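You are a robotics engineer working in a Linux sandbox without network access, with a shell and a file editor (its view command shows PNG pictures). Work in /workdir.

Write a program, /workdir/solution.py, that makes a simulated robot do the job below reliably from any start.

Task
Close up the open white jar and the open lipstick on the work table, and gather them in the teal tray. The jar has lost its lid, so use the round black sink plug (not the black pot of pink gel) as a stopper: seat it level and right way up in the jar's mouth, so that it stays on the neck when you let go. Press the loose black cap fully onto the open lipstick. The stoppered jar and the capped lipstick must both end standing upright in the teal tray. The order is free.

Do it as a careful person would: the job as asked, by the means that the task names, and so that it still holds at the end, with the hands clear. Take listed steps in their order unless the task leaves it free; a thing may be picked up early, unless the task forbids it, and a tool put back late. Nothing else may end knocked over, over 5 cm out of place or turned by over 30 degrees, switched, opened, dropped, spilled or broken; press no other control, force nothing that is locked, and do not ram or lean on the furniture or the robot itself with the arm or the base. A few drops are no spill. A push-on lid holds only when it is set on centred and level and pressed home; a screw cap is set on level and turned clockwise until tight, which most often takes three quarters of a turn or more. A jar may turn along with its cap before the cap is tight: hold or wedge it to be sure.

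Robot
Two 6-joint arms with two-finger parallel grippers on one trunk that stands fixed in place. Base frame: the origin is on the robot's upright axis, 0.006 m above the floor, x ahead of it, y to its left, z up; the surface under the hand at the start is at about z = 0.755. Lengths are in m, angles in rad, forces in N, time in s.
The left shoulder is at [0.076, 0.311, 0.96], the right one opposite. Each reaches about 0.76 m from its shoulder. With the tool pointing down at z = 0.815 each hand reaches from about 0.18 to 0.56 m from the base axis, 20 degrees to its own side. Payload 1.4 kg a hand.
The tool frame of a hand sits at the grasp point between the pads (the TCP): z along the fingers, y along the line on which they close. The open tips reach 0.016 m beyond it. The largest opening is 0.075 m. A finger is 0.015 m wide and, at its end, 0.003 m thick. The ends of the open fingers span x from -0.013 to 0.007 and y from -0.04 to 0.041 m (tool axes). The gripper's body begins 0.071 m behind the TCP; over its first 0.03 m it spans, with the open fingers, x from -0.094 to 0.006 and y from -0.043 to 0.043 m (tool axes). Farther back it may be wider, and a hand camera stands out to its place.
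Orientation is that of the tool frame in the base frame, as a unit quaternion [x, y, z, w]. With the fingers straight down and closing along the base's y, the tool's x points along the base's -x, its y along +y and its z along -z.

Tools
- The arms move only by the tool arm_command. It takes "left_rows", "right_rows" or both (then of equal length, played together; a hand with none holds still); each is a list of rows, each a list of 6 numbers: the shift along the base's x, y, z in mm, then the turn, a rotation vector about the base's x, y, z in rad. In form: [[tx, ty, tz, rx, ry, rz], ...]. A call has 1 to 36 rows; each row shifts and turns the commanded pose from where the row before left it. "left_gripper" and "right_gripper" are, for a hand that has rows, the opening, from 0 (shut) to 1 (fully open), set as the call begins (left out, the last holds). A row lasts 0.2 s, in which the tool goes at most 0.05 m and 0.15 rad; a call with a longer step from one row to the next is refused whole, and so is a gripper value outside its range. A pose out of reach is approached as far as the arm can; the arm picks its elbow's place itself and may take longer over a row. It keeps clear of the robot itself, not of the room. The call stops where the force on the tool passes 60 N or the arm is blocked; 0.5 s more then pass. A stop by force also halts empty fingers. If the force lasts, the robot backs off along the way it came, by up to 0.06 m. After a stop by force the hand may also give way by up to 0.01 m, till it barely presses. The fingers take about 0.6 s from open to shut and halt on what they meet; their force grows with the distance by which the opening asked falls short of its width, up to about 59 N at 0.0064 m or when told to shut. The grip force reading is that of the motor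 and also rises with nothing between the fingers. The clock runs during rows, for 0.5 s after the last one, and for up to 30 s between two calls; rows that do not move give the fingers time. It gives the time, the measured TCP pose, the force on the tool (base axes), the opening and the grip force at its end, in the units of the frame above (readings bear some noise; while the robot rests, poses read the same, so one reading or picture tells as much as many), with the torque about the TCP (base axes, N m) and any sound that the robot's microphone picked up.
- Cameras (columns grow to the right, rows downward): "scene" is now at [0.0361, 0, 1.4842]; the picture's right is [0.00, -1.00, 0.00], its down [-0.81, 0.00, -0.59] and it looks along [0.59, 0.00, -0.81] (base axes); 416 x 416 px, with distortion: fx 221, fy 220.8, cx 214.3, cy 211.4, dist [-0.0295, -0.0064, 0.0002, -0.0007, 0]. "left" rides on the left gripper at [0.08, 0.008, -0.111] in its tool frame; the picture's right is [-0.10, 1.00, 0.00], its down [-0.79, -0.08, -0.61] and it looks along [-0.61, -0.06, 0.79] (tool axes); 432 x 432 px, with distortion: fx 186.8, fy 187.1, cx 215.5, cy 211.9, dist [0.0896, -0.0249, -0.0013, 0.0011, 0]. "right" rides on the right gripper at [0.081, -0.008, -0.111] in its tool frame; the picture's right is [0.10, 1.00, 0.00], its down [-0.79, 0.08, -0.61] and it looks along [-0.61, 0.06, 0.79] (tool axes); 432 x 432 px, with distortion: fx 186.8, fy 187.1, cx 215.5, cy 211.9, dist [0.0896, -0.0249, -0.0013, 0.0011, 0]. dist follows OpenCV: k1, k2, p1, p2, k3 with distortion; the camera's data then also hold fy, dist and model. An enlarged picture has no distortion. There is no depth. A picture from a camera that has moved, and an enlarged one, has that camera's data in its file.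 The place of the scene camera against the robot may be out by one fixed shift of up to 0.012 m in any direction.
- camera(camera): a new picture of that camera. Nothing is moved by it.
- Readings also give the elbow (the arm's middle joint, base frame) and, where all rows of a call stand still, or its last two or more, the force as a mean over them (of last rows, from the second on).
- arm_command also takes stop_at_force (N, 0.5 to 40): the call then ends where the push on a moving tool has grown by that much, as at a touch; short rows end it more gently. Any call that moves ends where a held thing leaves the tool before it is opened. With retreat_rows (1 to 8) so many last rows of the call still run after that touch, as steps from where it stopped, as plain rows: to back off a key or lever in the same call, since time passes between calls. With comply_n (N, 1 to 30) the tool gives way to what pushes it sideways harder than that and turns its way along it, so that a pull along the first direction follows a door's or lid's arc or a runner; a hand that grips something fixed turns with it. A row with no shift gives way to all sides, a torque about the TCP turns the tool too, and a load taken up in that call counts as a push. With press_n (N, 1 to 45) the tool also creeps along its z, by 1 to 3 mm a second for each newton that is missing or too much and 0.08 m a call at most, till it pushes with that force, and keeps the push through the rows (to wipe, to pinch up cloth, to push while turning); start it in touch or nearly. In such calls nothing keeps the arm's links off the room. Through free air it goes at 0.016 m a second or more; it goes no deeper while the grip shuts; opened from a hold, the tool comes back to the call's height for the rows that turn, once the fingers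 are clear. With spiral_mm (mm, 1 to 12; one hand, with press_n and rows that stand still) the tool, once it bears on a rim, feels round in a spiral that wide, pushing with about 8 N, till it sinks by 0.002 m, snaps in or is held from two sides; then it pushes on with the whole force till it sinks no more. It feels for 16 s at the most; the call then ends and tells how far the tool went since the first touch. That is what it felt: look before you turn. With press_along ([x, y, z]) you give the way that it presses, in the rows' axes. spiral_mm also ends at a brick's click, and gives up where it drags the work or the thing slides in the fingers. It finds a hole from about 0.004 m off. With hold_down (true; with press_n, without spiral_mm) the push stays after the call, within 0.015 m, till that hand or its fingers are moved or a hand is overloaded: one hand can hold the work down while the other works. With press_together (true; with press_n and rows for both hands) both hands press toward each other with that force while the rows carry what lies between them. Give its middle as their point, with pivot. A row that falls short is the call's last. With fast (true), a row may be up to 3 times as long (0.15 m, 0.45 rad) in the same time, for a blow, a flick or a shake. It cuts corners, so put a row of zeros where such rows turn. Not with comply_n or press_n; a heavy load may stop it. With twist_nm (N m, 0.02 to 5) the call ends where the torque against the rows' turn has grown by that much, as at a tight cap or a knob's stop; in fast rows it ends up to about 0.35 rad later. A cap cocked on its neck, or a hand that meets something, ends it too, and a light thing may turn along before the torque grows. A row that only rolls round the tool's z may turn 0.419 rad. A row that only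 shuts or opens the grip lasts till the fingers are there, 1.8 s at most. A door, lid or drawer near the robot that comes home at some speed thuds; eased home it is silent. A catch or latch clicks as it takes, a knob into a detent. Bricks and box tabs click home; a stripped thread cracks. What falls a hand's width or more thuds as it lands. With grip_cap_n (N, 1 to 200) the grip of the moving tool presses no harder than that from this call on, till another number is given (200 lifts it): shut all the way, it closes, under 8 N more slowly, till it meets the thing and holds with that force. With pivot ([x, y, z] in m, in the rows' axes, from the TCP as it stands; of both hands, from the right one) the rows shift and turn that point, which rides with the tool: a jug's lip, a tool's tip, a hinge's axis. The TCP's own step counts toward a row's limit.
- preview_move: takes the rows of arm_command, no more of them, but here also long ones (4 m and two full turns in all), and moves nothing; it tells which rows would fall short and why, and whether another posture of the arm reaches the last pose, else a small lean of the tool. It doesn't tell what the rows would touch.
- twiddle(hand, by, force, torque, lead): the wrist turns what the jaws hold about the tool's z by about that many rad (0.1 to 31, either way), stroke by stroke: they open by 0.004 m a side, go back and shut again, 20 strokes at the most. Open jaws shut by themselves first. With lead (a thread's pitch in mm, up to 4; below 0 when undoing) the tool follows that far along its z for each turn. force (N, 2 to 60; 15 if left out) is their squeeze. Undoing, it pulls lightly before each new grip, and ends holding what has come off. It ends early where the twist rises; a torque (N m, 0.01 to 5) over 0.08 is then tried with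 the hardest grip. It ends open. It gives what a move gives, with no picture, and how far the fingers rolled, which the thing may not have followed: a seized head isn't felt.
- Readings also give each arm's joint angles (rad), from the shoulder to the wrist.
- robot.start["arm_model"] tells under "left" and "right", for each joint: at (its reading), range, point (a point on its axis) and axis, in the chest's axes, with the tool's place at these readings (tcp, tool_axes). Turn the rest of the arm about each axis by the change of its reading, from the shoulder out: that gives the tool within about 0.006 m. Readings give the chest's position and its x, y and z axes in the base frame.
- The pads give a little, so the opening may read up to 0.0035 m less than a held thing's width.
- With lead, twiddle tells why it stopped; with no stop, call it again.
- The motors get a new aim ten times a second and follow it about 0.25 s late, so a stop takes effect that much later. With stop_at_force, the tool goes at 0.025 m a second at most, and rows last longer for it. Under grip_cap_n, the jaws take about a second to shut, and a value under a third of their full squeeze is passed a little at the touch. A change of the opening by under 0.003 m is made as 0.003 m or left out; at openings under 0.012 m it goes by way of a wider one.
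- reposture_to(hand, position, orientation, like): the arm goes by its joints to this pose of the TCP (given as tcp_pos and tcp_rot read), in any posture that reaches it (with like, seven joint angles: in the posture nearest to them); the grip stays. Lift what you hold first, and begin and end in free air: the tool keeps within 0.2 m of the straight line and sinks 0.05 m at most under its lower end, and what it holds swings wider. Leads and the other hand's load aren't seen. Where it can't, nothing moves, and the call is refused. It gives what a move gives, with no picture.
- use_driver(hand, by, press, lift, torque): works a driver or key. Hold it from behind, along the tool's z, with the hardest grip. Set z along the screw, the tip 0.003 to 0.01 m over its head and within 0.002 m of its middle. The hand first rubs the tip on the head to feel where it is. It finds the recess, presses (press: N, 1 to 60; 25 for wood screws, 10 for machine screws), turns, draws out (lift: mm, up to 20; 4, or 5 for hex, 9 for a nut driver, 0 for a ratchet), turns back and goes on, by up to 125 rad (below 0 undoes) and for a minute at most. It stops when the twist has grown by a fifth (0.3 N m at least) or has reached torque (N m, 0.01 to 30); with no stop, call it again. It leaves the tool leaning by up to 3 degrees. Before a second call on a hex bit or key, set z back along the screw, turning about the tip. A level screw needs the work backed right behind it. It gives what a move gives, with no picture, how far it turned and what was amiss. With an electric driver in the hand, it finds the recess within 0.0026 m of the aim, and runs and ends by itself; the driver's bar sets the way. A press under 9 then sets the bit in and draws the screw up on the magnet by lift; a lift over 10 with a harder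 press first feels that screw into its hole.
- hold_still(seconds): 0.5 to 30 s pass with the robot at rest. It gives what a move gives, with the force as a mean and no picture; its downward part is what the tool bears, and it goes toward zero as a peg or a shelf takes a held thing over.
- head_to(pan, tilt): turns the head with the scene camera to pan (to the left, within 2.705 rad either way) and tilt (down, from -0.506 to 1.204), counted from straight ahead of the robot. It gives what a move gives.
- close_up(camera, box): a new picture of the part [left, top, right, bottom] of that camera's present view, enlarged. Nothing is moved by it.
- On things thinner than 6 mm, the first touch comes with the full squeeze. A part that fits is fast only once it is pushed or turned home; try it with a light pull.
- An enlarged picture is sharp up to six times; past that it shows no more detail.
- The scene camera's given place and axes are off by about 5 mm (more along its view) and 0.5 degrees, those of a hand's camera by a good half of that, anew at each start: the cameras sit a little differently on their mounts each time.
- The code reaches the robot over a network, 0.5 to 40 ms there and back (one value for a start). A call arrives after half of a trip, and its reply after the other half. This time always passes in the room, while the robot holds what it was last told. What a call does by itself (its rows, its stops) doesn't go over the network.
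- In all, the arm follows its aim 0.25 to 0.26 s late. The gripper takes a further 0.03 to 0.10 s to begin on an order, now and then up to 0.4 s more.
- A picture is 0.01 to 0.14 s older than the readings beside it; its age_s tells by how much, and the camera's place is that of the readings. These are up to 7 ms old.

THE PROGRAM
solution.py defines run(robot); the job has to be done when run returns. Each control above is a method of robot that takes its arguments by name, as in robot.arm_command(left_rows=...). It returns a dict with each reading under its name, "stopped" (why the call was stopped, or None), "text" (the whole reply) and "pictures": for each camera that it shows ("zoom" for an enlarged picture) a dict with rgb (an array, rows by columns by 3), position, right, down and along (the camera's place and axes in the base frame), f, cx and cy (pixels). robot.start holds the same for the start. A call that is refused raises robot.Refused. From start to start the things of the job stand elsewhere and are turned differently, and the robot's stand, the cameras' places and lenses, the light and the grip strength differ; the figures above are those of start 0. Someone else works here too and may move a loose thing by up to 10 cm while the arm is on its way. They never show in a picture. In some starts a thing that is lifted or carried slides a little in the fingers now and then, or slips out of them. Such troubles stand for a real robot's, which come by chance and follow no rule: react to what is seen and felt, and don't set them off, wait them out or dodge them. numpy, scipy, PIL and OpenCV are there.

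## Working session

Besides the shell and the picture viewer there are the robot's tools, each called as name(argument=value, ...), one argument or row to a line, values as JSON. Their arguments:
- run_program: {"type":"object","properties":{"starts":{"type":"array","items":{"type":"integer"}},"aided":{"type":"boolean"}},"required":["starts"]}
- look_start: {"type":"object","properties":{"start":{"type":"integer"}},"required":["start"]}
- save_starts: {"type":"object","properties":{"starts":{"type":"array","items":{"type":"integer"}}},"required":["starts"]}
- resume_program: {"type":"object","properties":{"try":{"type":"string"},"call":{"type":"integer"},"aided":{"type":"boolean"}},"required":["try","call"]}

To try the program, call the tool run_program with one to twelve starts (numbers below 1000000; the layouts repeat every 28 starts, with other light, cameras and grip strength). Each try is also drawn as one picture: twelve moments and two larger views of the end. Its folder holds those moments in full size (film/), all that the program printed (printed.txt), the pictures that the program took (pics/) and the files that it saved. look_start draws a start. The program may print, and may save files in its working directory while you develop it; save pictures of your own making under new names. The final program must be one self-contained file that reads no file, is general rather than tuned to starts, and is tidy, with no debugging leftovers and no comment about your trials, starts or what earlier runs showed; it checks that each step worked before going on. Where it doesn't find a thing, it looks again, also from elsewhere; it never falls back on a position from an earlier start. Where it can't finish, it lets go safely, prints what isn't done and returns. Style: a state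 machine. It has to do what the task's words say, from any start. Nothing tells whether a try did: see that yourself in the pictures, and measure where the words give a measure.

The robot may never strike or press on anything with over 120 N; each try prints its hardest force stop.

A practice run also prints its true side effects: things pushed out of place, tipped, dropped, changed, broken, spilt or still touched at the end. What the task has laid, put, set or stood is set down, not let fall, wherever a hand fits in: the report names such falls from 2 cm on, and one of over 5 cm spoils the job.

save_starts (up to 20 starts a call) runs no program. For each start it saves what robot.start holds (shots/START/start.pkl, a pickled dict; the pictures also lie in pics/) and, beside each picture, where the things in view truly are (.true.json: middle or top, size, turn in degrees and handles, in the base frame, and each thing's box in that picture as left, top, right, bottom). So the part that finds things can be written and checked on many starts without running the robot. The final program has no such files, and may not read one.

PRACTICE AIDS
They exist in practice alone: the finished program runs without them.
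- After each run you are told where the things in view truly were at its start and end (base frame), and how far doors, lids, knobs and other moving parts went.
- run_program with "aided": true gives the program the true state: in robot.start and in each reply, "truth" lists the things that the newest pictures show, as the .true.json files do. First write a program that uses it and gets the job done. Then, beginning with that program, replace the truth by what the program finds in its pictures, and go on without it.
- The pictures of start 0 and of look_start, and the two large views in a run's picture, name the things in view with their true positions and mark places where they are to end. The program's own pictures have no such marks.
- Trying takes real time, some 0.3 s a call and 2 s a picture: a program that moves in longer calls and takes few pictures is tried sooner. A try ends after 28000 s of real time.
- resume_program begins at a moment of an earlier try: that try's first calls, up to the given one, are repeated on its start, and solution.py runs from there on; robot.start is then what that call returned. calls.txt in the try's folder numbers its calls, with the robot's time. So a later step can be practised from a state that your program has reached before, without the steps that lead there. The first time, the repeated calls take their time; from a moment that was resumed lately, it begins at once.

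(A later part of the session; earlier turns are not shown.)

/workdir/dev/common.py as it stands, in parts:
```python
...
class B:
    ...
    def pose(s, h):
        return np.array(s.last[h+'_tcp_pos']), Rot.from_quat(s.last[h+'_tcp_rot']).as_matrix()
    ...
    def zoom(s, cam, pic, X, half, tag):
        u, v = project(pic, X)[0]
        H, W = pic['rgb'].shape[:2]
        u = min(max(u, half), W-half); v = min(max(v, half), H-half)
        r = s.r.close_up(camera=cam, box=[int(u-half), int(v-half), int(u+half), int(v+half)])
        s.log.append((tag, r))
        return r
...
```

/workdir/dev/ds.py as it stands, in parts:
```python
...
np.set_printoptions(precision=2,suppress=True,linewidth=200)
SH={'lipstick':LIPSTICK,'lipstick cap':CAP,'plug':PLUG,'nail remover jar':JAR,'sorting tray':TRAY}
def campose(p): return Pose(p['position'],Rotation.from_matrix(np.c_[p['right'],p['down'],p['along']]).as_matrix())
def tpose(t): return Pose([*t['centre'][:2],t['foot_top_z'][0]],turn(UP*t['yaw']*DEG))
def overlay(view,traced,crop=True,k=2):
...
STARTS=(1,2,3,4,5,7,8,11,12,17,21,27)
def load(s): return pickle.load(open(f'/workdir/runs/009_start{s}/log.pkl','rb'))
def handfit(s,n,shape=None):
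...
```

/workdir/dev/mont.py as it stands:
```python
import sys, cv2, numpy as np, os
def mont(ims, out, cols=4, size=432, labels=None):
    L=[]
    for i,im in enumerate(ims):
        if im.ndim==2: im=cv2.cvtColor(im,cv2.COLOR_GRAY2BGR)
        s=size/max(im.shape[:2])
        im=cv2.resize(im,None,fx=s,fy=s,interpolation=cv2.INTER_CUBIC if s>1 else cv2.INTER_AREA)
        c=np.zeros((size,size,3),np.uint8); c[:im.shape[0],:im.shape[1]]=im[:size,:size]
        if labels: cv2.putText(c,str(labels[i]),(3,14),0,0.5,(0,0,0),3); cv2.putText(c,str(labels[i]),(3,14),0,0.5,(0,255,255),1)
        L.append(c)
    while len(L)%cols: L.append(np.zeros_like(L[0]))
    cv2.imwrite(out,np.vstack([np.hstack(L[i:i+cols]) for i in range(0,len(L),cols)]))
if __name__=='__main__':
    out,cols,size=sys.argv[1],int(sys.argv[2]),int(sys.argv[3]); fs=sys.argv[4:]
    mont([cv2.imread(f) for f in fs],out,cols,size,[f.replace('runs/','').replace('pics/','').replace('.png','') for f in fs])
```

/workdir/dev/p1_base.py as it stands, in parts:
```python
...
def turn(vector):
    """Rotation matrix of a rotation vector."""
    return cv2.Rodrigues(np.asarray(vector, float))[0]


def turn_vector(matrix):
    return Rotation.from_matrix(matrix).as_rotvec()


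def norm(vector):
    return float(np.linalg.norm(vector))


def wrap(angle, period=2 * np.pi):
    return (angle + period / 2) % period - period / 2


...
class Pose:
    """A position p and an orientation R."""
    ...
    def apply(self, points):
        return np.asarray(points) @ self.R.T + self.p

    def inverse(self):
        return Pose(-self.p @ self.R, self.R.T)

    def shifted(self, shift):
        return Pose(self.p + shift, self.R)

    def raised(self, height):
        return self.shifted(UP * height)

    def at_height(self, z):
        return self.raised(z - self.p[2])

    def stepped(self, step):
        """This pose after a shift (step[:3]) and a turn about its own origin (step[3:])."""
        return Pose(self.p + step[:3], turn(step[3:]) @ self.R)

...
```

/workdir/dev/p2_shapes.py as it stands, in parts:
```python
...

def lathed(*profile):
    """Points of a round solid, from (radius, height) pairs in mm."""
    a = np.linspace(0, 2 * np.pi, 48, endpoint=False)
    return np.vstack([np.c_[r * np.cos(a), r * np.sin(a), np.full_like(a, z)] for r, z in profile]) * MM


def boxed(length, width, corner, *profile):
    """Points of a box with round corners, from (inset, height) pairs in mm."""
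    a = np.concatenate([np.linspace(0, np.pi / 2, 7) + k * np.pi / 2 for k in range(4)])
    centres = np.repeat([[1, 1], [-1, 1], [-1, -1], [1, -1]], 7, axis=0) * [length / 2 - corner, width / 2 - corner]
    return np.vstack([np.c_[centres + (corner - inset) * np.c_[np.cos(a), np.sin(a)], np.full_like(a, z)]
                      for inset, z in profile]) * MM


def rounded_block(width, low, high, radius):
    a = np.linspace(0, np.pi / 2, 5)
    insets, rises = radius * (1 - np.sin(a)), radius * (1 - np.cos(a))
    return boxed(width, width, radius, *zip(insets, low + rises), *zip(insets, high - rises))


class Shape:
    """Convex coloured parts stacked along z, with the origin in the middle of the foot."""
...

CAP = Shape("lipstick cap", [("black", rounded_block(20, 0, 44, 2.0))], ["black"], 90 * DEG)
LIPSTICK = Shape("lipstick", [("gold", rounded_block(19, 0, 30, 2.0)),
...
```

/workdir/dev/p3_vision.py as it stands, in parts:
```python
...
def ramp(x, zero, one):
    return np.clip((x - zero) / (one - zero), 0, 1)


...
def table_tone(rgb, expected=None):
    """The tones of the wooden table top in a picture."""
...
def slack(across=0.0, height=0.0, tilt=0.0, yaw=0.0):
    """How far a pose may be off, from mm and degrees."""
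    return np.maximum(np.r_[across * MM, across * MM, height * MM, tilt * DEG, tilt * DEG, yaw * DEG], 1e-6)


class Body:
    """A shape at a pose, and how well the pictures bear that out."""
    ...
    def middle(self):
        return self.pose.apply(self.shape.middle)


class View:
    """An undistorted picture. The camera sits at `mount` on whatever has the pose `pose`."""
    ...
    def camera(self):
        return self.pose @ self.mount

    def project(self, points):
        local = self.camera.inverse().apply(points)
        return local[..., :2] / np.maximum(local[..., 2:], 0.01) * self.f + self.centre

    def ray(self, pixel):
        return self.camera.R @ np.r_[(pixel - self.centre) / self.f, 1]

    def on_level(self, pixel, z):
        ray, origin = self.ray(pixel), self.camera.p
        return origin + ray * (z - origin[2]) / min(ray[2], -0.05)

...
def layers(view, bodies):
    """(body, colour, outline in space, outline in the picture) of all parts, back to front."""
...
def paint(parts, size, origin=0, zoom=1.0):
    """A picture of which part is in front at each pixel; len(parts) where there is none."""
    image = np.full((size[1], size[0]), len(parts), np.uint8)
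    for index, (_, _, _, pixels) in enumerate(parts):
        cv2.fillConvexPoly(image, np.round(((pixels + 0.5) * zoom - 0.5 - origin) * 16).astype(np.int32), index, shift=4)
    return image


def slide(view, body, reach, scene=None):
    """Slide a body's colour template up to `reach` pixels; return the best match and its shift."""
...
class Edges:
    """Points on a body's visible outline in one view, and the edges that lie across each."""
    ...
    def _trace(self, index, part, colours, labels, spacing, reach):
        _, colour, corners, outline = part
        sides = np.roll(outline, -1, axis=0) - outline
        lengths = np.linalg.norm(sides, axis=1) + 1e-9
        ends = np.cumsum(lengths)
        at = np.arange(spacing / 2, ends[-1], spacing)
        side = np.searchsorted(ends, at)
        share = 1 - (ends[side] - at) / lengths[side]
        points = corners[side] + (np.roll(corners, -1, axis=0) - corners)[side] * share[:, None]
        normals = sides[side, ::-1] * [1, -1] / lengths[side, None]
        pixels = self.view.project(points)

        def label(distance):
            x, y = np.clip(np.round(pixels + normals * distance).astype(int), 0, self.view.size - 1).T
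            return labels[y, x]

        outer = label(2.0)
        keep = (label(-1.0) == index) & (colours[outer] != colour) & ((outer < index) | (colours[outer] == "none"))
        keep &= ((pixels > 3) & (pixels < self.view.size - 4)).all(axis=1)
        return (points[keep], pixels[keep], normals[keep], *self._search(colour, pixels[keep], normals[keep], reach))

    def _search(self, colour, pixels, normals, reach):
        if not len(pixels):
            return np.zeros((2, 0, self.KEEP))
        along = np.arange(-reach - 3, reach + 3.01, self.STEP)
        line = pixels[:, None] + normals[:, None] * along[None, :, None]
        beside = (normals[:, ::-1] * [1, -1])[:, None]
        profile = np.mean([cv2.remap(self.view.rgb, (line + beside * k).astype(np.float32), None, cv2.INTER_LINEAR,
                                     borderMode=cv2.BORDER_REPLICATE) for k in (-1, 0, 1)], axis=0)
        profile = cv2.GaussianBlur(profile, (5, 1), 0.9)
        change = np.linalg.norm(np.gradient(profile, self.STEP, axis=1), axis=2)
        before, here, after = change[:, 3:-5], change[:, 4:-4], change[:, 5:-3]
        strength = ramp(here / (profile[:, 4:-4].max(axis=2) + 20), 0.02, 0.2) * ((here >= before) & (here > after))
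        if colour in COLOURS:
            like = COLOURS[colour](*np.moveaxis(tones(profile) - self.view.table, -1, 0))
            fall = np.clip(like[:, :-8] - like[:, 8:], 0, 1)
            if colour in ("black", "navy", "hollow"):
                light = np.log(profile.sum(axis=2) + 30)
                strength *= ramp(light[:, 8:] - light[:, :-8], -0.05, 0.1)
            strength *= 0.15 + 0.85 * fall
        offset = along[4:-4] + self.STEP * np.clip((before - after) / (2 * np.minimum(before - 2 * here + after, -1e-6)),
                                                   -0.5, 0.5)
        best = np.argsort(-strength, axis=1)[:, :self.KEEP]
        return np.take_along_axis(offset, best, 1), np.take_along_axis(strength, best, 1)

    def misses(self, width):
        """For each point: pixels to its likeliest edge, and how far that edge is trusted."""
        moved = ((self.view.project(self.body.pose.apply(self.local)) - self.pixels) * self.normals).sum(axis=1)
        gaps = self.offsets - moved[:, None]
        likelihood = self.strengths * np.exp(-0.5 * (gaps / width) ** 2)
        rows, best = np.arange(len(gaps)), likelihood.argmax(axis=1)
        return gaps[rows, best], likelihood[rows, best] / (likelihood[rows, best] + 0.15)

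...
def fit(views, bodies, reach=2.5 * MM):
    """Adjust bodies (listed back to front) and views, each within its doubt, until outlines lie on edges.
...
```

View /workdir/v/a.png

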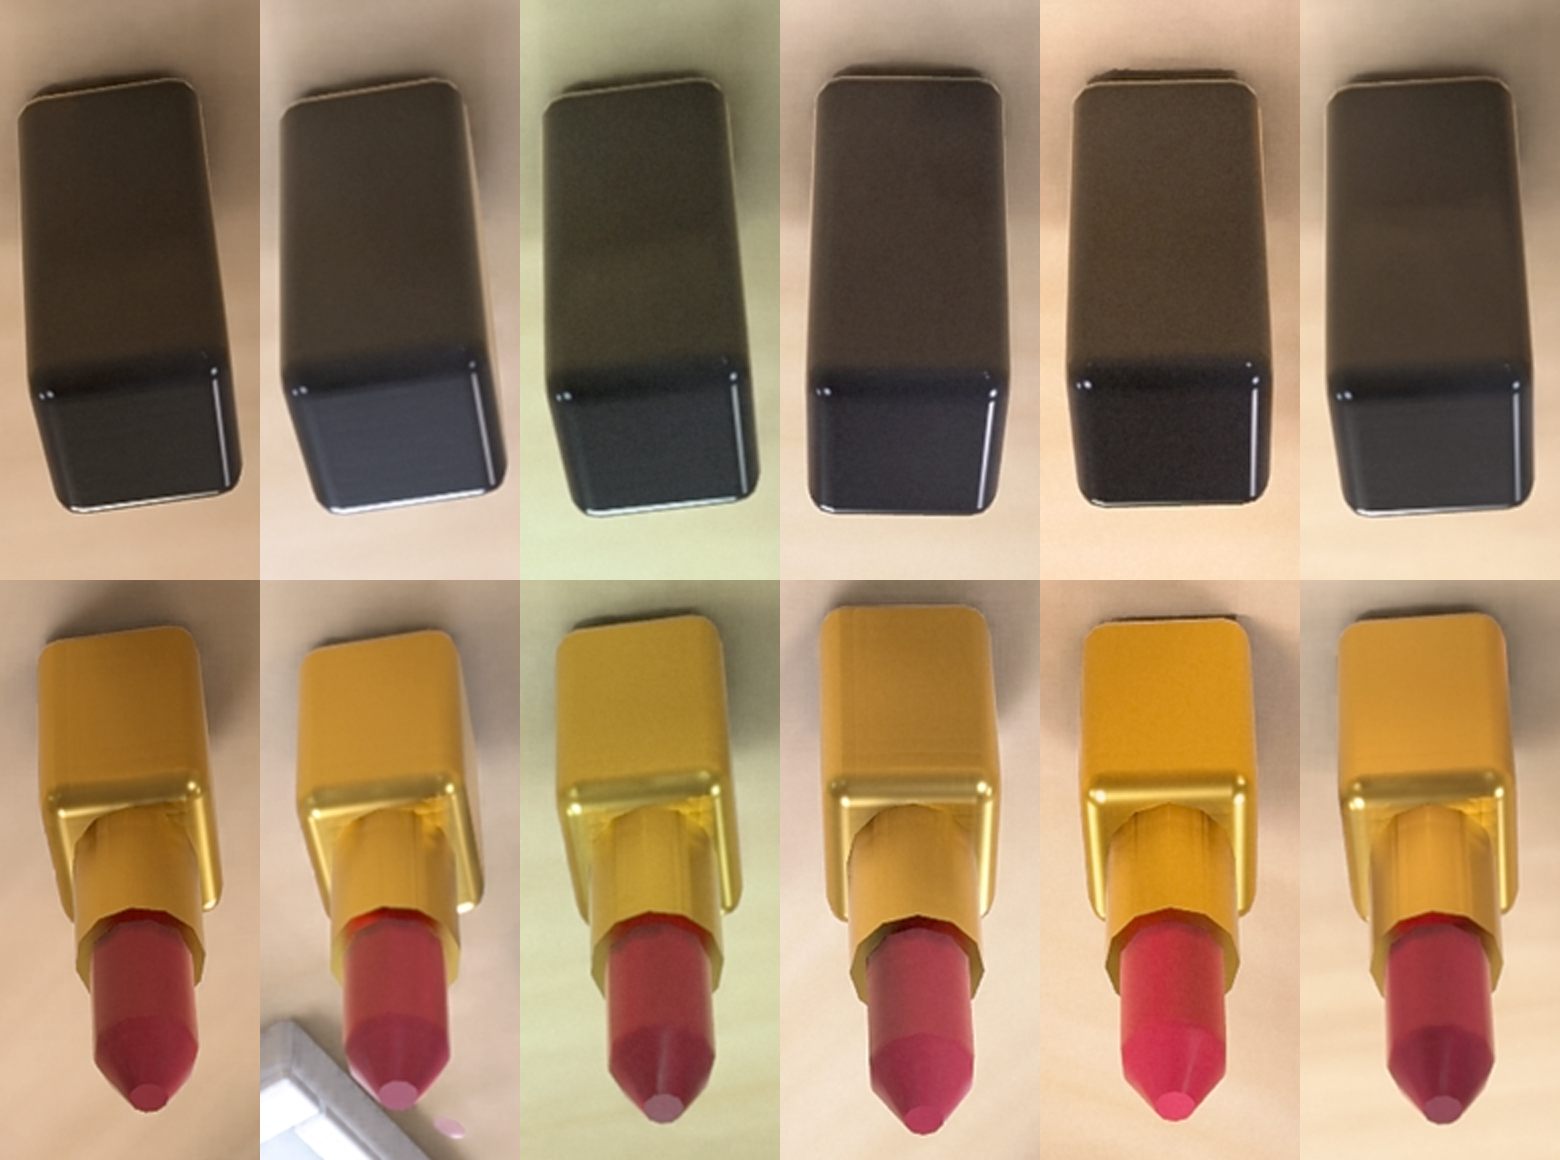

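```bash
cd /workdir && python3 - <<'EOF'
s=open('dev/p3_vision.py').read()
s=s.replace('''        keep &= ((pixels > 3)''','''        if colour == "red":         # the sleeve mirrors the bullet
            keep &= colours[outer] != "gold"
        keep &= ((pixels > 3)''')
s=s.replace('''        strength = ramp(here / (profile[:, 4:-4].max(axis=2) + 20), 0.02, 0.2) * ((here >= before) & (here > after))''',
'''        sharpness = here - 0.5 * np.minimum(change[:, :-8], change[:, 8:])
        strength = ramp(sharpness / (profile[:, 4:-4].max(axis=2) + 20), 0.02, 0.2) * ((here >= before) & (here > after))''')
s=s.replace('''            fall = np.clip(like[:, :-8] - like[:, 8:], 0, 1)
''','''''')
s=s.replace('''                strength *= ramp(light[:, 8:] - light[:, :-8], -0.05, 0.1)
            strength *= 0.15 + 0.85 * fall''','''                strength *= ramp(light[:, 5:-3] - light[:, 3:-5], -0.03, 0.03)
            strength *= (0.15 + 0.85 * like[:, :-8]) * (1 - (0.3 if colour == "black" else 0.85) * like[:, 8:])''')
open('dev/p3_vision.py','w').write(s)
s=open('dev/p2_shapes.py').read()
s=s.replace("def lathed(*profile):","def lathed(*profile, sides=48):").replace("2 * np.pi, 48, endpoint","2 * np.pi, sides, endpoint")
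open('dev/p2_shapes.py','w').write(s)
EOF
cat > dev/dims.py <<'EOF'
import sys; sys.path.insert(0,'dev')
from ds import *
from scipy.optimize import minimize
cv2.setNumThreads(1)
def lip(p): return Shape('l',[('gold',rounded_block(19,0,p[0],p[1])),('gold',lathed((p[2],p[0]),(p[2],p[3]),sides=12)),('red',lathed((p[4],p[3]),(p[4],p[5]),(p[6],p[7]),sides=12))],['gold','red'],90*DEG)
def cap(p): return Shape('c',[('black',rounded_block(p[0],0,44,p[1]))],['black'],90*DEG)
def jar(p): return Shape('j',[('white',lathed((p[0],0),(28,p[1]),(28,p[2]),(p[3],p[4]))),('navy',lathed((p[5]-p[6],p[4]-p[6]),(p[5]-.3*p[6],p[4]-.7*p[6]),(p[5],p[4]),(p[5]-.3*p[6],p[4]+.7*p[6]))),('white',lathed((p[7],p[9]),(p[7],80))),('hollow',lathed((p[8],80.01)))],['navy','hollow'])
def plug(p): return Shape('p',[('black',lathed((p[0],0),(23.85,p[1]),(23.85,p[2]),(19,7))),('chrome',lathed((p[3],p[4]),(p[3],17))),('chrome',lathed((5,17),(p[5],p[6]),(p[5],p[7]),(p[8],26.3),(1,27)))],['black'])
CFG={'lipstick':(lip,[30,2.5,7,46,5.7,59.5,2,66],('005_start0','lip',[.432,.224,.754],86)),'lipstick cap':(cap,[20,2.5],('005_start0','cap',[.44,.17,.754],85)),
 'nail remover jar':(jar,[25.5,4,48,23.5,62,24.6,1.2,22.3,19.8,63],('006_start0','jar',[.5,-.078,.754],0)),'plug':(plug,[22,4,5,4.8,8,10,20,24,7],('005_start0','plug',[.409,-.215,.754],0))}
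for n in sys.argv[1:]:
    mk,p0,side=CFG[n]; p0=np.array(p0,float); D=[]
    for s in STARTS:
        o=handfit(s,n,mk(p0))
        if o and o[1].match>0.6: D.append((o[0],o[1],o[0].pose,o[1].pose,1))
    import json,os
    f=sorted(glob.glob(f'runs/{side[0]}/pics/*zoom.png'))[{'lip':0,'cap':1,'plug':2,'jar':0}[side[1]]]
    pic=json.load(open(f.replace('.png','.json'))); pic['rgb']=cv2.imread(f)[...,::-1]
    v=View(pic,campose(pic),Pose(),slack(0,0,3,0)); b=Body(mk(p0),Pose(side[2],turn(UP*side[3]*DEG)),slack(10,10,0,10))
    tgt={'lip':(260,170),'cap':(262,170),'plug':(212,212),'jar':(210,230)}[side[1]]
    b.pose=b.pose.shifted(v.camera.p+v.ray(np.array(tgt))*v.camera.inverse().apply(b.middle)[2]-b.middle)
    fit([v],[b]); fit([v],[b])
    D.append((v,b,v.pose,b.pose,4))
    def cost(p,sig,keep=False):
        sh=mk(p); c=0
        for i,(v,b,vp,bp,w) in enumerate(D):
            v.pose=vp; b.pose=bp; b.shape=sh
            tr=fit([v],[b],1.0*MM); g,t=tr[v,b].misses(1.5); c-=w*np.mean((t>0.1)*np.exp(-0.5*(g/sig)**2))
            if keep: D[i]=(v,b,v.pose,b.pose,w)
        if keep: cv2.imwrite(f'v/side_{side[1]}.png',overlay(v,tr))
        return c/sum(d[4] for d in D)
    p=p0.copy()
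    for sig,h in ((2,.8),(1.5,.6),(1.2,.4),(1,.3),(.8,.2),(.7,.15),(.6,.1),(.6,.1),(.6,.05)):
        c=cost(p,sig,True)
        for i in range(len(p)):
            for sg in (1,-1):
                ok=False
                for k in range(4):
                    q=p.copy(); q[i]+=sg*h; cq=cost(q,sig)
                    if cq<c-2e-4: p,c,ok=q,cq,True
                    else: break
                if ok: break
    print(n,p,c,cost(p0,.6),flush=True); cost(p,.6,True)
EOF
export OMP_NUM_THREADS=1 OPENBLAS_NUM_THREADS=1; (python3 dev/dims.py lipstick plug &  python3 dev/dims.py "nail remover jar" "lipstick cap"; wait); python3 dev/mont.py v/a.png 4 400 v/side_*.png
```

```text
lipstick [29.8   2.75  7.   46.3   5.4  59.9   1.8  66.45] -0.7901884083059979 -0.6527779395937918
plug [24.    3.55  4.3   4.8   6.9  10.   18.9  22.1   6.6 ] -0.7606848789740069 -0.5148439215331061
nail remover jar [22.05  4.5  41.95 21.7  61.3  24.65  2.   22.35 19.75 61.4 ] -0.686090768386272 -0.4974251721704433
lipstick cap [19.2  2.7] -0.8521959720152169 -0.7782036150276587
```

View /workdir/v/a.png

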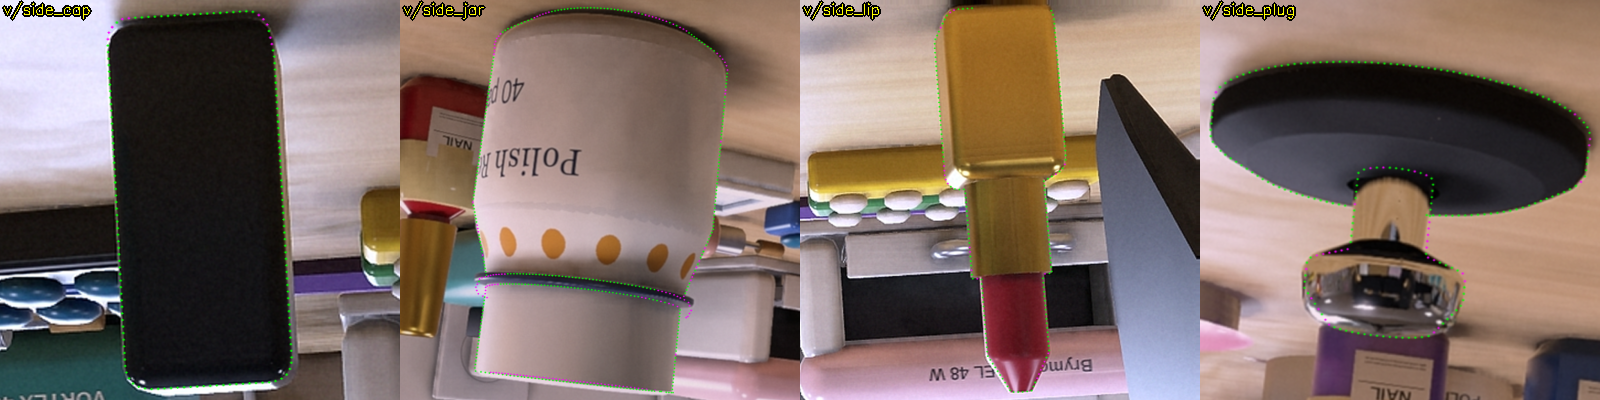

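```bash
cd /workdir && python3 - <<'EOF'
s=open('dev/p2_shapes.py').read()
s=s[:s.index('CAP = Shape')]+'''CAP = Shape("lipstick cap", [("black", rounded_block(19.6, 0, 44, 2.7))], ["black"], 90 * DEG)
LIPSTICK = Shape("lipstick", [("gold", rounded_block(19, 0, 29.8, 2.75)),
                              ("gold", lathed((7, 29.8), (7, 46.2), sides=12)),
                              ("red", lathed((5.4, 46.2), (5.4, 59.8), (1.8, 66.3), sides=12))],
                 ["gold", "red"], 90 * DEG)
PLUG = Shape("plug", [("black", lathed((23.9, 0), (23.9, 4.2), (19, 7))),
                      ("chrome", lathed((4.8, 7), (4.8, 17))),
                      ("chrome", lathed((5, 17), (10, 19), (10, 22.2), (6.6, 26.3), (1, 27)))], ["black"])
JAR = Shape("jar", [("white", lathed((22, 0), (28, 4.5), (28, 42), (21.7, 61.3))),
                    ("navy", lathed((22.65, 59.3), (24.05, 59.9), (24.65, 61.3), (24.05, 62.7))),
                    ("white", lathed((22.35, 61.4), (22.35, 80))),
                    ("hollow", lathed((19.75, 80)))], ["navy", "hollow"])
TRAY = Shape("tray", [("teal", boxed(150, 110, 6, (0, 0), (0, 20)))], ["teal"], 180 * DEG)


'''
open('dev/p2_shapes.py','w').write(s)
s=open('dev/p3_vision.py').read()
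s+='''def standing_poses(shape):
    turns = [0] if shape.period is None else np.arange(0, shape.period, 15 * DEG)
    return [Pose(R=turn(UP * yaw)) for yaw in turns]


def sweep(view, shape, poses, level, cells=3):
    """Search a whole view for a shape that rests at this level in one of these poses; best first."""
    found = []
    for cell in itertools.product(range(cells), repeat=2):
        pixel = (np.array(cell) + 0.5) * view.size / cells
        trials = []
        for pose in poses:
            body = Body(shape, pose.raised(level))
            body.pose = body.pose.shifted(view.on_level(pixel, body.middle[2]) - body.middle)
            body.match, shift = slide(view, body, view.size / cells / 2)
            body.pose = body.pose.shifted(view.on_level(pixel + shift, body.middle[2]) - body.middle)
            trials.append(body)
        found.append(max(trials, key=lambda body: body.match))
    return sorted(found, key=lambda body: -body.match)


'''
open('dev/p3_vision.py','w').write(s)
EOF
cat > /tmp/a.py <<'EOF'
import sys; sys.path.insert(0,'dev')
from ds import *
ims=[]
for s in STARTS:
    T,L=load(s); t0=time.time()
    P=[r['pictures']['zoom'] for t,r in L if t=='survey']; tab=table_tone(P[1]['rgb'])
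    V=[View(p,campose(p),Pose(),slack(),tab) for p in P]; out=''; z=0.76; err=''
    for n in ('sorting tray','lipstick','lipstick cap','plug','nail remover jar'):
        C=[]
        for v in V:
            for b in sweep(v,SH[n],standing_poses(SH[n]),z)[:3]:
                b.doubt=slack(5,15 if 'tray' in n else 0,0,15); fit([v],[b],4*MM); C.append(b)
        C.sort(key=lambda b:-b.match*b.support); b=C[0]; o=next(c for c in C if norm(c.pose.p-b.pose.p)>SH[n].radius+.02)
        out+=' | %.2f %.2f (%.2f %.2f)'%(b.match,b.support,o.match,o.support)
        r=[r for t,r in L if t=='scene '+n]
        if r:
            p=r[0]['pictures']['zoom']; v=View(p,campose(p),Pose(),slack(),tab); b.doubt=slack(15,15 if 'tray' in n else 0,0,15); tr=fit([v],[b],3*MM)
            if s in (2,): ims.append(overlay(v,tr,k=4))
            if 'tray' in n: z=b.pose.p[2]
            err+=' | %s %.1f %.2f'%(np.round((b.pose.p-tpose(T[n]).p)*1000,1)[:3 if 'tray' in n else 2],wrap(b.pose.yaw-T[n]['yaw']*DEG,b.shape.period or 1e-9)/DEG,b.support)
    print(s,out,'%.1fs'%(time.time()-t0)); print('    ',err)
mont(ims,'v/a.png',5,300)
EOF
python3 /tmp/a.py
```

```text
1  | 0.97 0.91 (0.15 0.24) | 0.68 0.93 (0.14 0.91) | 0.82 1.00 (0.49 0.65) | 0.91 1.00 (0.64 0.70) | 0.24 0.64 (0.17 0.30) 2.1s
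      | [  3.9  -5.5 -22.1] -1.0 0.77 | [ 5.5 -6.7] -0.1 0.93 | [ 5.5 -4.8] -0.6 0.99 | [20.1 54.6] -0.0 0.97 | [ 3.8 -8.1] -0.0 0.46
2  | 0.93 0.94 (0.11 0.25) | 0.71 0.95 (0.17 0.74) | 0.81 0.97 (0.50 0.53) | 0.89 1.00 (0.63 0.74) | 0.35 0.64 (0.17 0.29) 2.4s
      | [  6.8   5.5 -11.5] 0.1 0.98 | [6.9 6.5] -0.6 0.95 | [7.9 6.6] -0.5 0.97 | [4.8 4.9] -0.0 0.95 | [5.7 4.6] 0.0 0.48
3  | 0.86 0.96 (0.15 0.23) | 0.77 0.96 (0.07 0.45) | 0.68 0.75 (0.53 0.60) | 0.91 0.99 (0.56 0.87) | 0.40 0.70 (0.17 0.36) 1.9s
      | [ 5.9 -7.3  1.6] 0.7 0.86 | [ 5.6 -5.9] 2.8 0.81 | [ 5.7 -6.7] 1.0 0.97 | [ 8.5 -6.9] -0.0 0.94 | [ 7.5 -5.7] -0.0 0.63
4  | 0.96 0.96 (0.14 0.31) | 0.73 0.97 (0.14 0.56) | 0.79 1.00 (0.51 0.68) | 0.90 0.99 (0.56 0.70) | 0.43 0.67 (0.16 0.34) 2.0s
      | [ -8.   -4.5 -12.6] 0.0 0.91 | [-6.1 -2.9] 1.4 0.86 | [-6.5 -2.2] -1.0 0.98 | [-6.8 -5.1] -0.0 0.92 | [-7.6 -4.3] 0.0 0.51
5  | 0.95 0.87 (0.13 0.24) | 0.77 1.00 (0.16 0.33) | 0.81 1.00 (0.54 0.41) | 0.89 0.99 (0.53 0.68) | 0.42 0.61 (0.15 0.29) 2.3s
      | [  2.4  -8.6 -12.8] -0.8 0.85 | [ 5.2 -7.5] 0.5 0.98 | [ 4.9 -8.3] -0.9 0.99 | [  2.1 -11.6] -0.0 0.96 | [ 1.8 -9.7] -0.0 0.45
7  | 0.84 0.84 (0.14 0.26) | 0.72 0.88 (0.09 0.56) | 0.69 0.65 (0.51 0.56) | 0.89 0.99 (0.64 0.88) | 0.42 0.77 (0.18 0.38) 1.9s
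      | [ 3.6 17.1 -0.8] -0.8 0.71 | [ 5.8 19.3] -1.4 0.86 | [ 5.9 19.3] 1.9 0.78 | [ 2.3 17. ] -0.0 0.96 | [ 2.9 17.4] -0.0 0.53
8  | 0.94 0.93 (0.15 0.23) | 0.68 0.94 (0.11 0.52) | 0.79 1.00 (0.51 0.57) | 0.90 1.00 (0.60 0.87) | 0.29 0.70 (0.16 0.32) 1.9s
      | [-0.4  3.6 -3.7] -0.4 0.84 | [1.7 4.3] -0.9 0.91 | [1.3 4.6] -0.1 1.00 | [-0.4  3. ] -0.0 0.97 | [0.4 3.2] -0.0 0.40
11  | 0.94 0.91 (0.11 0.47) | 0.77 1.00 (0.12 0.47) | 0.82 1.00 (0.44 0.55) | 0.88 0.97 (0.52 0.73) | 0.38 0.78 (0.14 0.21) 2.3s
      | [-8.9 -5.9 -0.6] -0.0 0.77 | [-5.8 -6.9] -1.2 0.97 | [-5.8 -6.5] -0.4 1.00 | [-9.1 -6.7] -0.0 0.94 | [-8.5 -8. ] 0.0 0.53
12  | 0.94 0.95 (0.15 0.05) | 0.75 0.95 (0.12 0.36) | 0.91 1.00 (0.38 0.55) | 0.93 1.00 (0.57 0.79) | 0.54 0.70 (0.11 0.22) 2.2s
      | [ 8.6 -8.  -5.1] 0.3 0.88 | [11.7 -4.8] 0.1 0.95 | [10.2 -9.4] 0.0 0.95 | [ 9.9 -8.6] 0.0 0.45
17  | 0.96 0.97 (0.06 0.20) | 0.66 0.91 (0.17 0.49) | 0.81 0.99 (0.55 0.55) | 0.89 1.00 (0.54 0.77) | 0.28 0.77 (0.14 0.33) 2.1s
      | [  2.7   0.1 -18.6] 0.3 0.98 | [3.2 1. ] -0.3 0.90 | [3.1 2. ] 0.3 0.97 | [ 2.5 -1.9] 0.0 0.94 | [3.1 0.3] 0.0 0.44
21  | 0.94 0.91 (0.02 0.46) | 0.78 0.96 (0.15 0.62) | 0.79 1.00 (0.52 0.49) | 0.88 0.99 (0.58 0.84) | 0.25 0.69 (0.15 0.32) 2.0s
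      | [ 4.1 -3.8 -5.9] 0.4 0.77 | [ 1.  -2.1] 0.9 0.95 | [ 2.1 -2.6] 0.5 0.99 | [ 7.3 -4.5] 0.0 0.98 | [ 7.5 -2.2] 0.0 0.28
27  | 0.94 0.81 (0.12 0.64) | 0.84 0.96 (0.18 0.82) | 0.84 0.86 (0.54 0.69) | 0.93 0.98 (0.64 0.80) | 0.62 0.66 (0.12 0.29) 2.2s
      | [ 8.1 -2.5 -0.9] 0.4 0.96 | [10.  1.] 0.6 0.97 | [ 9.3 -0.4] 1.3 0.87 | [83.4 -5.5] -0.0 0.96 | [ 9.7 -2.7] -0.0 0.54
```

View /workdir/v/a.png

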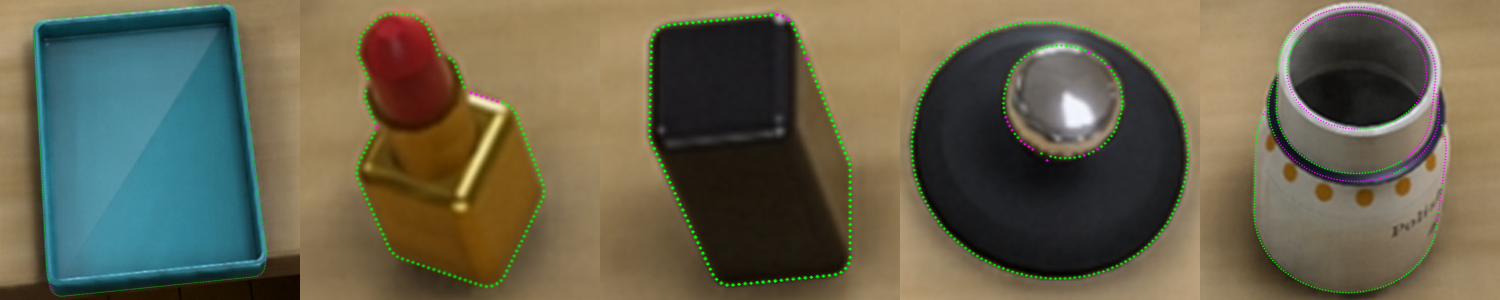

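```bash
cd /workdir && cat > dev/dims2.py <<'EOF'
import sys; sys.path.insert(0,'dev')
from ds import *
from scipy.optimize import least_squares
cv2.setNumThreads(1)
def cap(p): return Shape('c',[('black',rounded_block(p[0],0,p[2],p[1]))],['black'],90*DEG)
def jar(p): return Shape('j',[('white',lathed((p[0],0),(p[10],p[1]),(p[10],p[2]),(p[3],p[4]))),('navy',lathed((p[5]-p[6],p[4]-p[6]),(p[5]-.3*p[6],p[4]-.7*p[6]),(p[5],p[4]),(p[5]-.3*p[6],p[4]+.7*p[6]))),('white',lathed((p[7],p[9]),(p[7],p[11]))),('hollow',lathed((p[8],p[11]+.01)))],['navy','hollow'])
def tray(p): return Shape('t',[('teal',boxed(p[0],p[1],p[2],(p[3],0),(0,p[4]),(p[5],p[6])))],['teal'],180*DEG)
def plug(p): return Shape('p',[('black',lathed((p[0],0),(p[0],4.2),(19,7)))]+PLUG.parts[1:],['black'])
def lip(p): return Shape('l',[(c,P*[p[0]/19,p[0]/19,p[1]/66.3]) for c,P in LIPSTICK.parts],['gold','red'],90*DEG)
CFG={'lipstick cap':(cap,[19.6,2.7,44]),'lipstick':(lip,[19,66.3]),'plug':(plug,[23.9]),'sorting tray':(tray,[149.5,109.5,6,1,18,1,20]),
 'nail remover jar':(jar,[22,4.5,42,22,61.3,25,2,22.7,20.1,61.4,28,80])}
SC={n:[] for n in SH}
for s in STARTS:
    T,L=load(s); tab=table_tone([r for t,r in L if t=='survey'][1]['pictures']['zoom']['rgb']); O=[]
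    for n in SH:
        r=[r for t,r in L if t=='scene '+n]
        if not r or (n=='plug' and s in(1,27)): continue
        p=r[0]['pictures']['zoom']; v=View(p,campose(p),Pose(),slack(),tab); b=Body(SH[n],tpose(T[n]),slack(10,0,0,3))
        m,sh=slide(v,b,50); b.pose=b.pose.shifted(v.on_level(v.project(b.middle)+sh,b.middle[2])-b.middle); fit([v],[b],3*MM); O.append((n,v,b,v.project(b.middle)))
    c0=O[0][1].pose
    def res(x):
        r=[]
        for n,v,b,px in O: v.pose=c0.stepped(x); r+=list((v.project(tpose(T[n]).apply(b.shape.middle))-px)/0.7)
        return np.r_[r,x/slack(10,10,.5,.5)]
    o=least_squares(res,np.zeros(6),x_scale=0.01); res(o.x)
    if 'plug' in sys.argv: print(s,o.x[:3]*1000,o.x[3:]/DEG,np.abs(o.fun[:-6]).max().round(1))
    for n,v,b,px in O: b.pose=tpose(T[n]); b.doubt=slack(1,.3,0,1); SC[n].append((v,b,v.pose,b.pose,1))
for n in sys.argv[1:]:
    mk,p0=CFG[n]; p0=np.array(p0,float); D=SC[n]
    if n in('nail remover jar','sorting tray'):
      for s in STARTS:
        o=handfit(s,n,mk(p0))
        if o and 'tray' in n: fit([o[0]],[o[1]],20*MM); fit([o[0]],[o[1]],5*MM)
        if o and o[1].match>0.6 and o[1].support>.55: D.append((o[0],o[1],o[0].pose,o[1].pose,1))
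    def cost(p,sig,keep=False):
        sh=mk(p); c=0
        for i,(v,b,vp,bp,w) in enumerate(D):
            v.pose=vp; b.pose=bp; b.shape=sh
            tr=fit([v],[b],1.5*MM); g,t=tr[v,b].misses(1.5); c-=w*np.mean((t>0.1)*np.exp(-0.5*(g/sig)**2))
            if keep: D[i]=(v,b,v.pose,b.pose.at_height(bp.p[2]) if b.doubt[2]<.001 else b.pose,w)
        return c/sum(d[4] for d in D)
    p=p0.copy()
    for sig,h in ((1.5,.6),(1.2,.4),(1,.3),(.8,.2),(.7,.15),(.6,.1),(.6,.1)):
        c=cost(p,sig,True); c=cost(p,sig)
        for i in range(len(p)):
            for sg in (1,-1):
                ok=False
                for k in range(4):
                    q=p.copy(); q[i]+=sg*h; cq=cost(q,sig)
                    if cq<c-2e-4: p,c,ok=q,cq,True
                    else: break
                if ok: break
    print(n,len(D),p,c,cost(p0,.6),flush=True)
EOF
export OMP_NUM_THREADS=1 OPENBLAS_NUM_THREADS=1; (python3 dev/dims2.py lipstick plug "lipstick cap" "sorting tray" &  python3 dev/dims2.py "nail remover jar" ; wait)
```

```text
1 [ -0.49 -15.35  13.58] [ 1.02 -0.05  1.17] 2.9
2 [-2.38  1.22  7.3 ] [-0.58  0.08  0.18] 2.0
3 [-3.91  5.77 -0.68] [ 0.25  0.23 -0.32] 1.1
4 [9.59 2.37 5.18] [ 0.05 -0.08  0.05] 0.8
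5 [ 7.71  6.18 10.4 ] [0.09 0.59 0.28] 4.0
7 [-2.62 -8.48 -4.09] [-0.77 -0.09  0.08] 1.0
8 [ 5.99 -0.97  1.97] [-0.19  0.34 -0.05] 1.5
11 [ 8.34  0.65 -0.74] [ 0.13 -0.02  0.58] 1.3
12 [-1.68  8.51 -3.12] [-0.05  0.21 -0.07] 1.1
17 [ 0.   -3.46 10.9 ] [ 0.15 -0.1   0.03] 3.2
21 [-2.15  7.87  3.01] [ 0.11  0.11 -0.82] 0.9
27 [-3.63  7.38 -6.85] [-0.24  0.03 -0.3 ] 0.7
lipstick 12 [18.6  66.05] -0.8228383021487148 -0.7458578859498693
plug 10 [23.6] -0.813216750668025 -0.7240322925342707
lipstick cap 11 [19.6  3.  44.1] -0.920947935357221 -0.8896090043673035
sorting tray 23 [149.8  109.95   5.95   0.85  18.     1.    19.85] -0.8133741145109024 -0.7912685136753019
nail remover jar 24 [22.    5.8  42.85 22.   60.3  25.65  2.4  22.7  20.1  61.4  28.3  80.9 ] -0.8826364474077582 -0.6449789822495055
```

```bash
cd /workdir && python3 - <<'EOF'
s=open('dev/p2_shapes.py').read()
s=s[:s.index('JAR = Shape')]+'''JAR = Shape("jar", [("white", lathed((21.9, 0), (28.1, 5.7), (28.1, 42.6), (21.9, 60))),
                    ("navy", lathed((23.1, 57.6), (24.8, 58.3), (25.5, 60), (24.8, 61.7))),
                    ("white", lathed((22.55, 61), (22.55, 80.4))),
                    ("hollow", lathed((20, 80.4)))], ["navy", "hollow"])
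TRAY = Shape("tray", [("teal", boxed(149.8, 109.9, 6, (0.85, 0), (0, 18), (1, 19.9)))], ["teal"], 180 * DEG)


'''
open('dev/p2_shapes.py','w').write(s)
EOF
cat > dev/dims3.py <<'EOF'
import sys,json; sys.path.insert(0,'dev')
from ds import *
cv2.setNumThreads(1)
def fingers(p,w):
    secs=[(16,-3,p[0],p[1]),(p[2],-4,p[3],p[4]),(p[5],p[6],p[7],p[8]),(-40,p[9],p[10],p[11])]
    parts=[]
    for sg in (1,-1):
        for ss in (secs[:3],secs[2:]):
            parts.append(('black',np.array([[x,sg*(w*500+y),z] for z,xa,xb,t in ss for x,y in ((xa,0),(xb,0),(xb,t),(xa,t))])*MM))
    return Shape('f',parts,['black'])
p0=np.array([3,1.5,13,3,3,-15,-15,2,8,-32,0,22.])
D=[]
MOUNT={}
for s in range(28):
    d=pickle.load(open(f'shots/{s}/start.pkl','rb'))
    for h in ('left','right'):
        c=d['pictures'][h]; tcp=Pose(d[h+'_tcp_pos'],Rotation.from_quat(d[h+'_tcp_rot']).as_matrix()); m=tcp.inverse()@campose(c)
        if s==0: MOUNT[h]=m
        if s<3: print(m.p*1000,turn_vector(m.R)/DEG,c['f'])
        K=np.array([[c['f'],0,c['cx']],[0,c['fy'],c['cy']],[0,0,1]]); K2=np.array([[300,0,150],[0,300,265],[0,0,1.]])
        mx,my=cv2.initUndistortRectifyMap(K,c['dist'],None,K2,(300,300),cv2.CV_32F)
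        v=View(dict(rgb=cv2.remap(c['rgb'],mx,my,cv2.INTER_CUBIC),f=300,cx=150,cy=265),Pose(),m,slack())
        b=Body(fingers(p0,.075),Pose(),slack(3,3)); fit([v],[b],6*MM); fit([v],[b],3*MM)
        if b.match>0.7: D.append(([(v,.075)],b.pose,1))
print(len(D))
for h,fs in (('left',(('016',.075),('019',.0192))),('right',(('017',.075),('020',.02)))):
    V=[]
    for f,w in fs:
        pic=json.load(open(f'runs/005_start0/pics/{f}_zoom.json')); pic['rgb']=cv2.imread(f'runs/005_start0/pics/{f}_zoom.png')[...,::-1]
        V.append((View(pic,Pose(),MOUNT[h],slack()),w))
    b=Body(fingers(p0,.075),Pose(),slack(3,3)); fit([V[0][0]],[b],6*MM); D.append((V,b.pose,6))
def cost(p,sig,keep=False):
    c=0;n=0;ims=[]
    for i,(V,bp,w) in enumerate(D):
        for k,(v,o) in enumerate(V):
            b=Body(fingers(p,o),bp,slack(2,2) if k==0 else slack()); tr=fit([v],[b],1.5*MM*sig); bp=b.pose
            e=Edges(v,b,layers(v,[b]),paint(layers(v,[b]),(v.size,v.size)),int(3*sig)+2)
            g,t=e.misses(2*sig); c-=w*np.mean((t>0.1)*np.exp(-0.5*(g/sig)**2)); n+=w
            if keep and (w>1 or i<1): ims.append(overlay(v,tr))
        if keep: D[i]=(V,bp,w)
    if keep: mont(ims,'v/a.png',5,320)
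    return c/n
p=p0.copy()
for sig,h in ((4,1.5),(3,1),(2,1),(1.5,.6),(1.2,.4),(1,.3),(.8,.2)):
    cost(p,sig,True); c=cost(p,sig)
    for i in range(len(p)):
        for sg in (1,-1):
            ok=False
            for k in range(4):
                q=p.copy(); q[i]+=sg*h; cq=cost(q,sig)
                if cq<c-2e-4: p,c,ok=q,cq,True
                else: break
            if ok: break
cost(p,.8,True); O=np.array([d[1].p for d in D])*1000
print(p,c,O.mean(0),O.std(0),O[-2:])
EOF
export OMP_NUM_THREADS=1 OPENBLAS_NUM_THREADS=1; time python3 dev/dims3.py
```

```text
[  80.38    7.91 -110.86] [-28.55 -31.36  91.66] 186.8
[  81.04   -8.52 -111.42] [-30.67 -27.64  81.04] 186.8
[  80.24    8.04 -111.05] [-28.46 -31.44  91.67] 186.8
[  80.46   -8.55 -111.65] [-30.67 -27.71  81.03] 186.8
[  79.5     7.96 -111.41] [-28.46 -31.37  91.91] 186.8
[  80.48   -8.59 -111.75] [-30.72 -27.68  81.16] 186.8
0
[ -3.3   2.    7.    1.3   3.   -7.8 -25.    0.1   6.4 -42.6  -6.6  21.6] -0.5385824066277533 [6.48 0.18 6.44] [1.43 1.89 1.91] [[ 5.05  2.07  4.54]
 [ 7.91 -1.72  8.35]]
real	0m30.537s
user	0m30.413s
sys	0m0.096s
```

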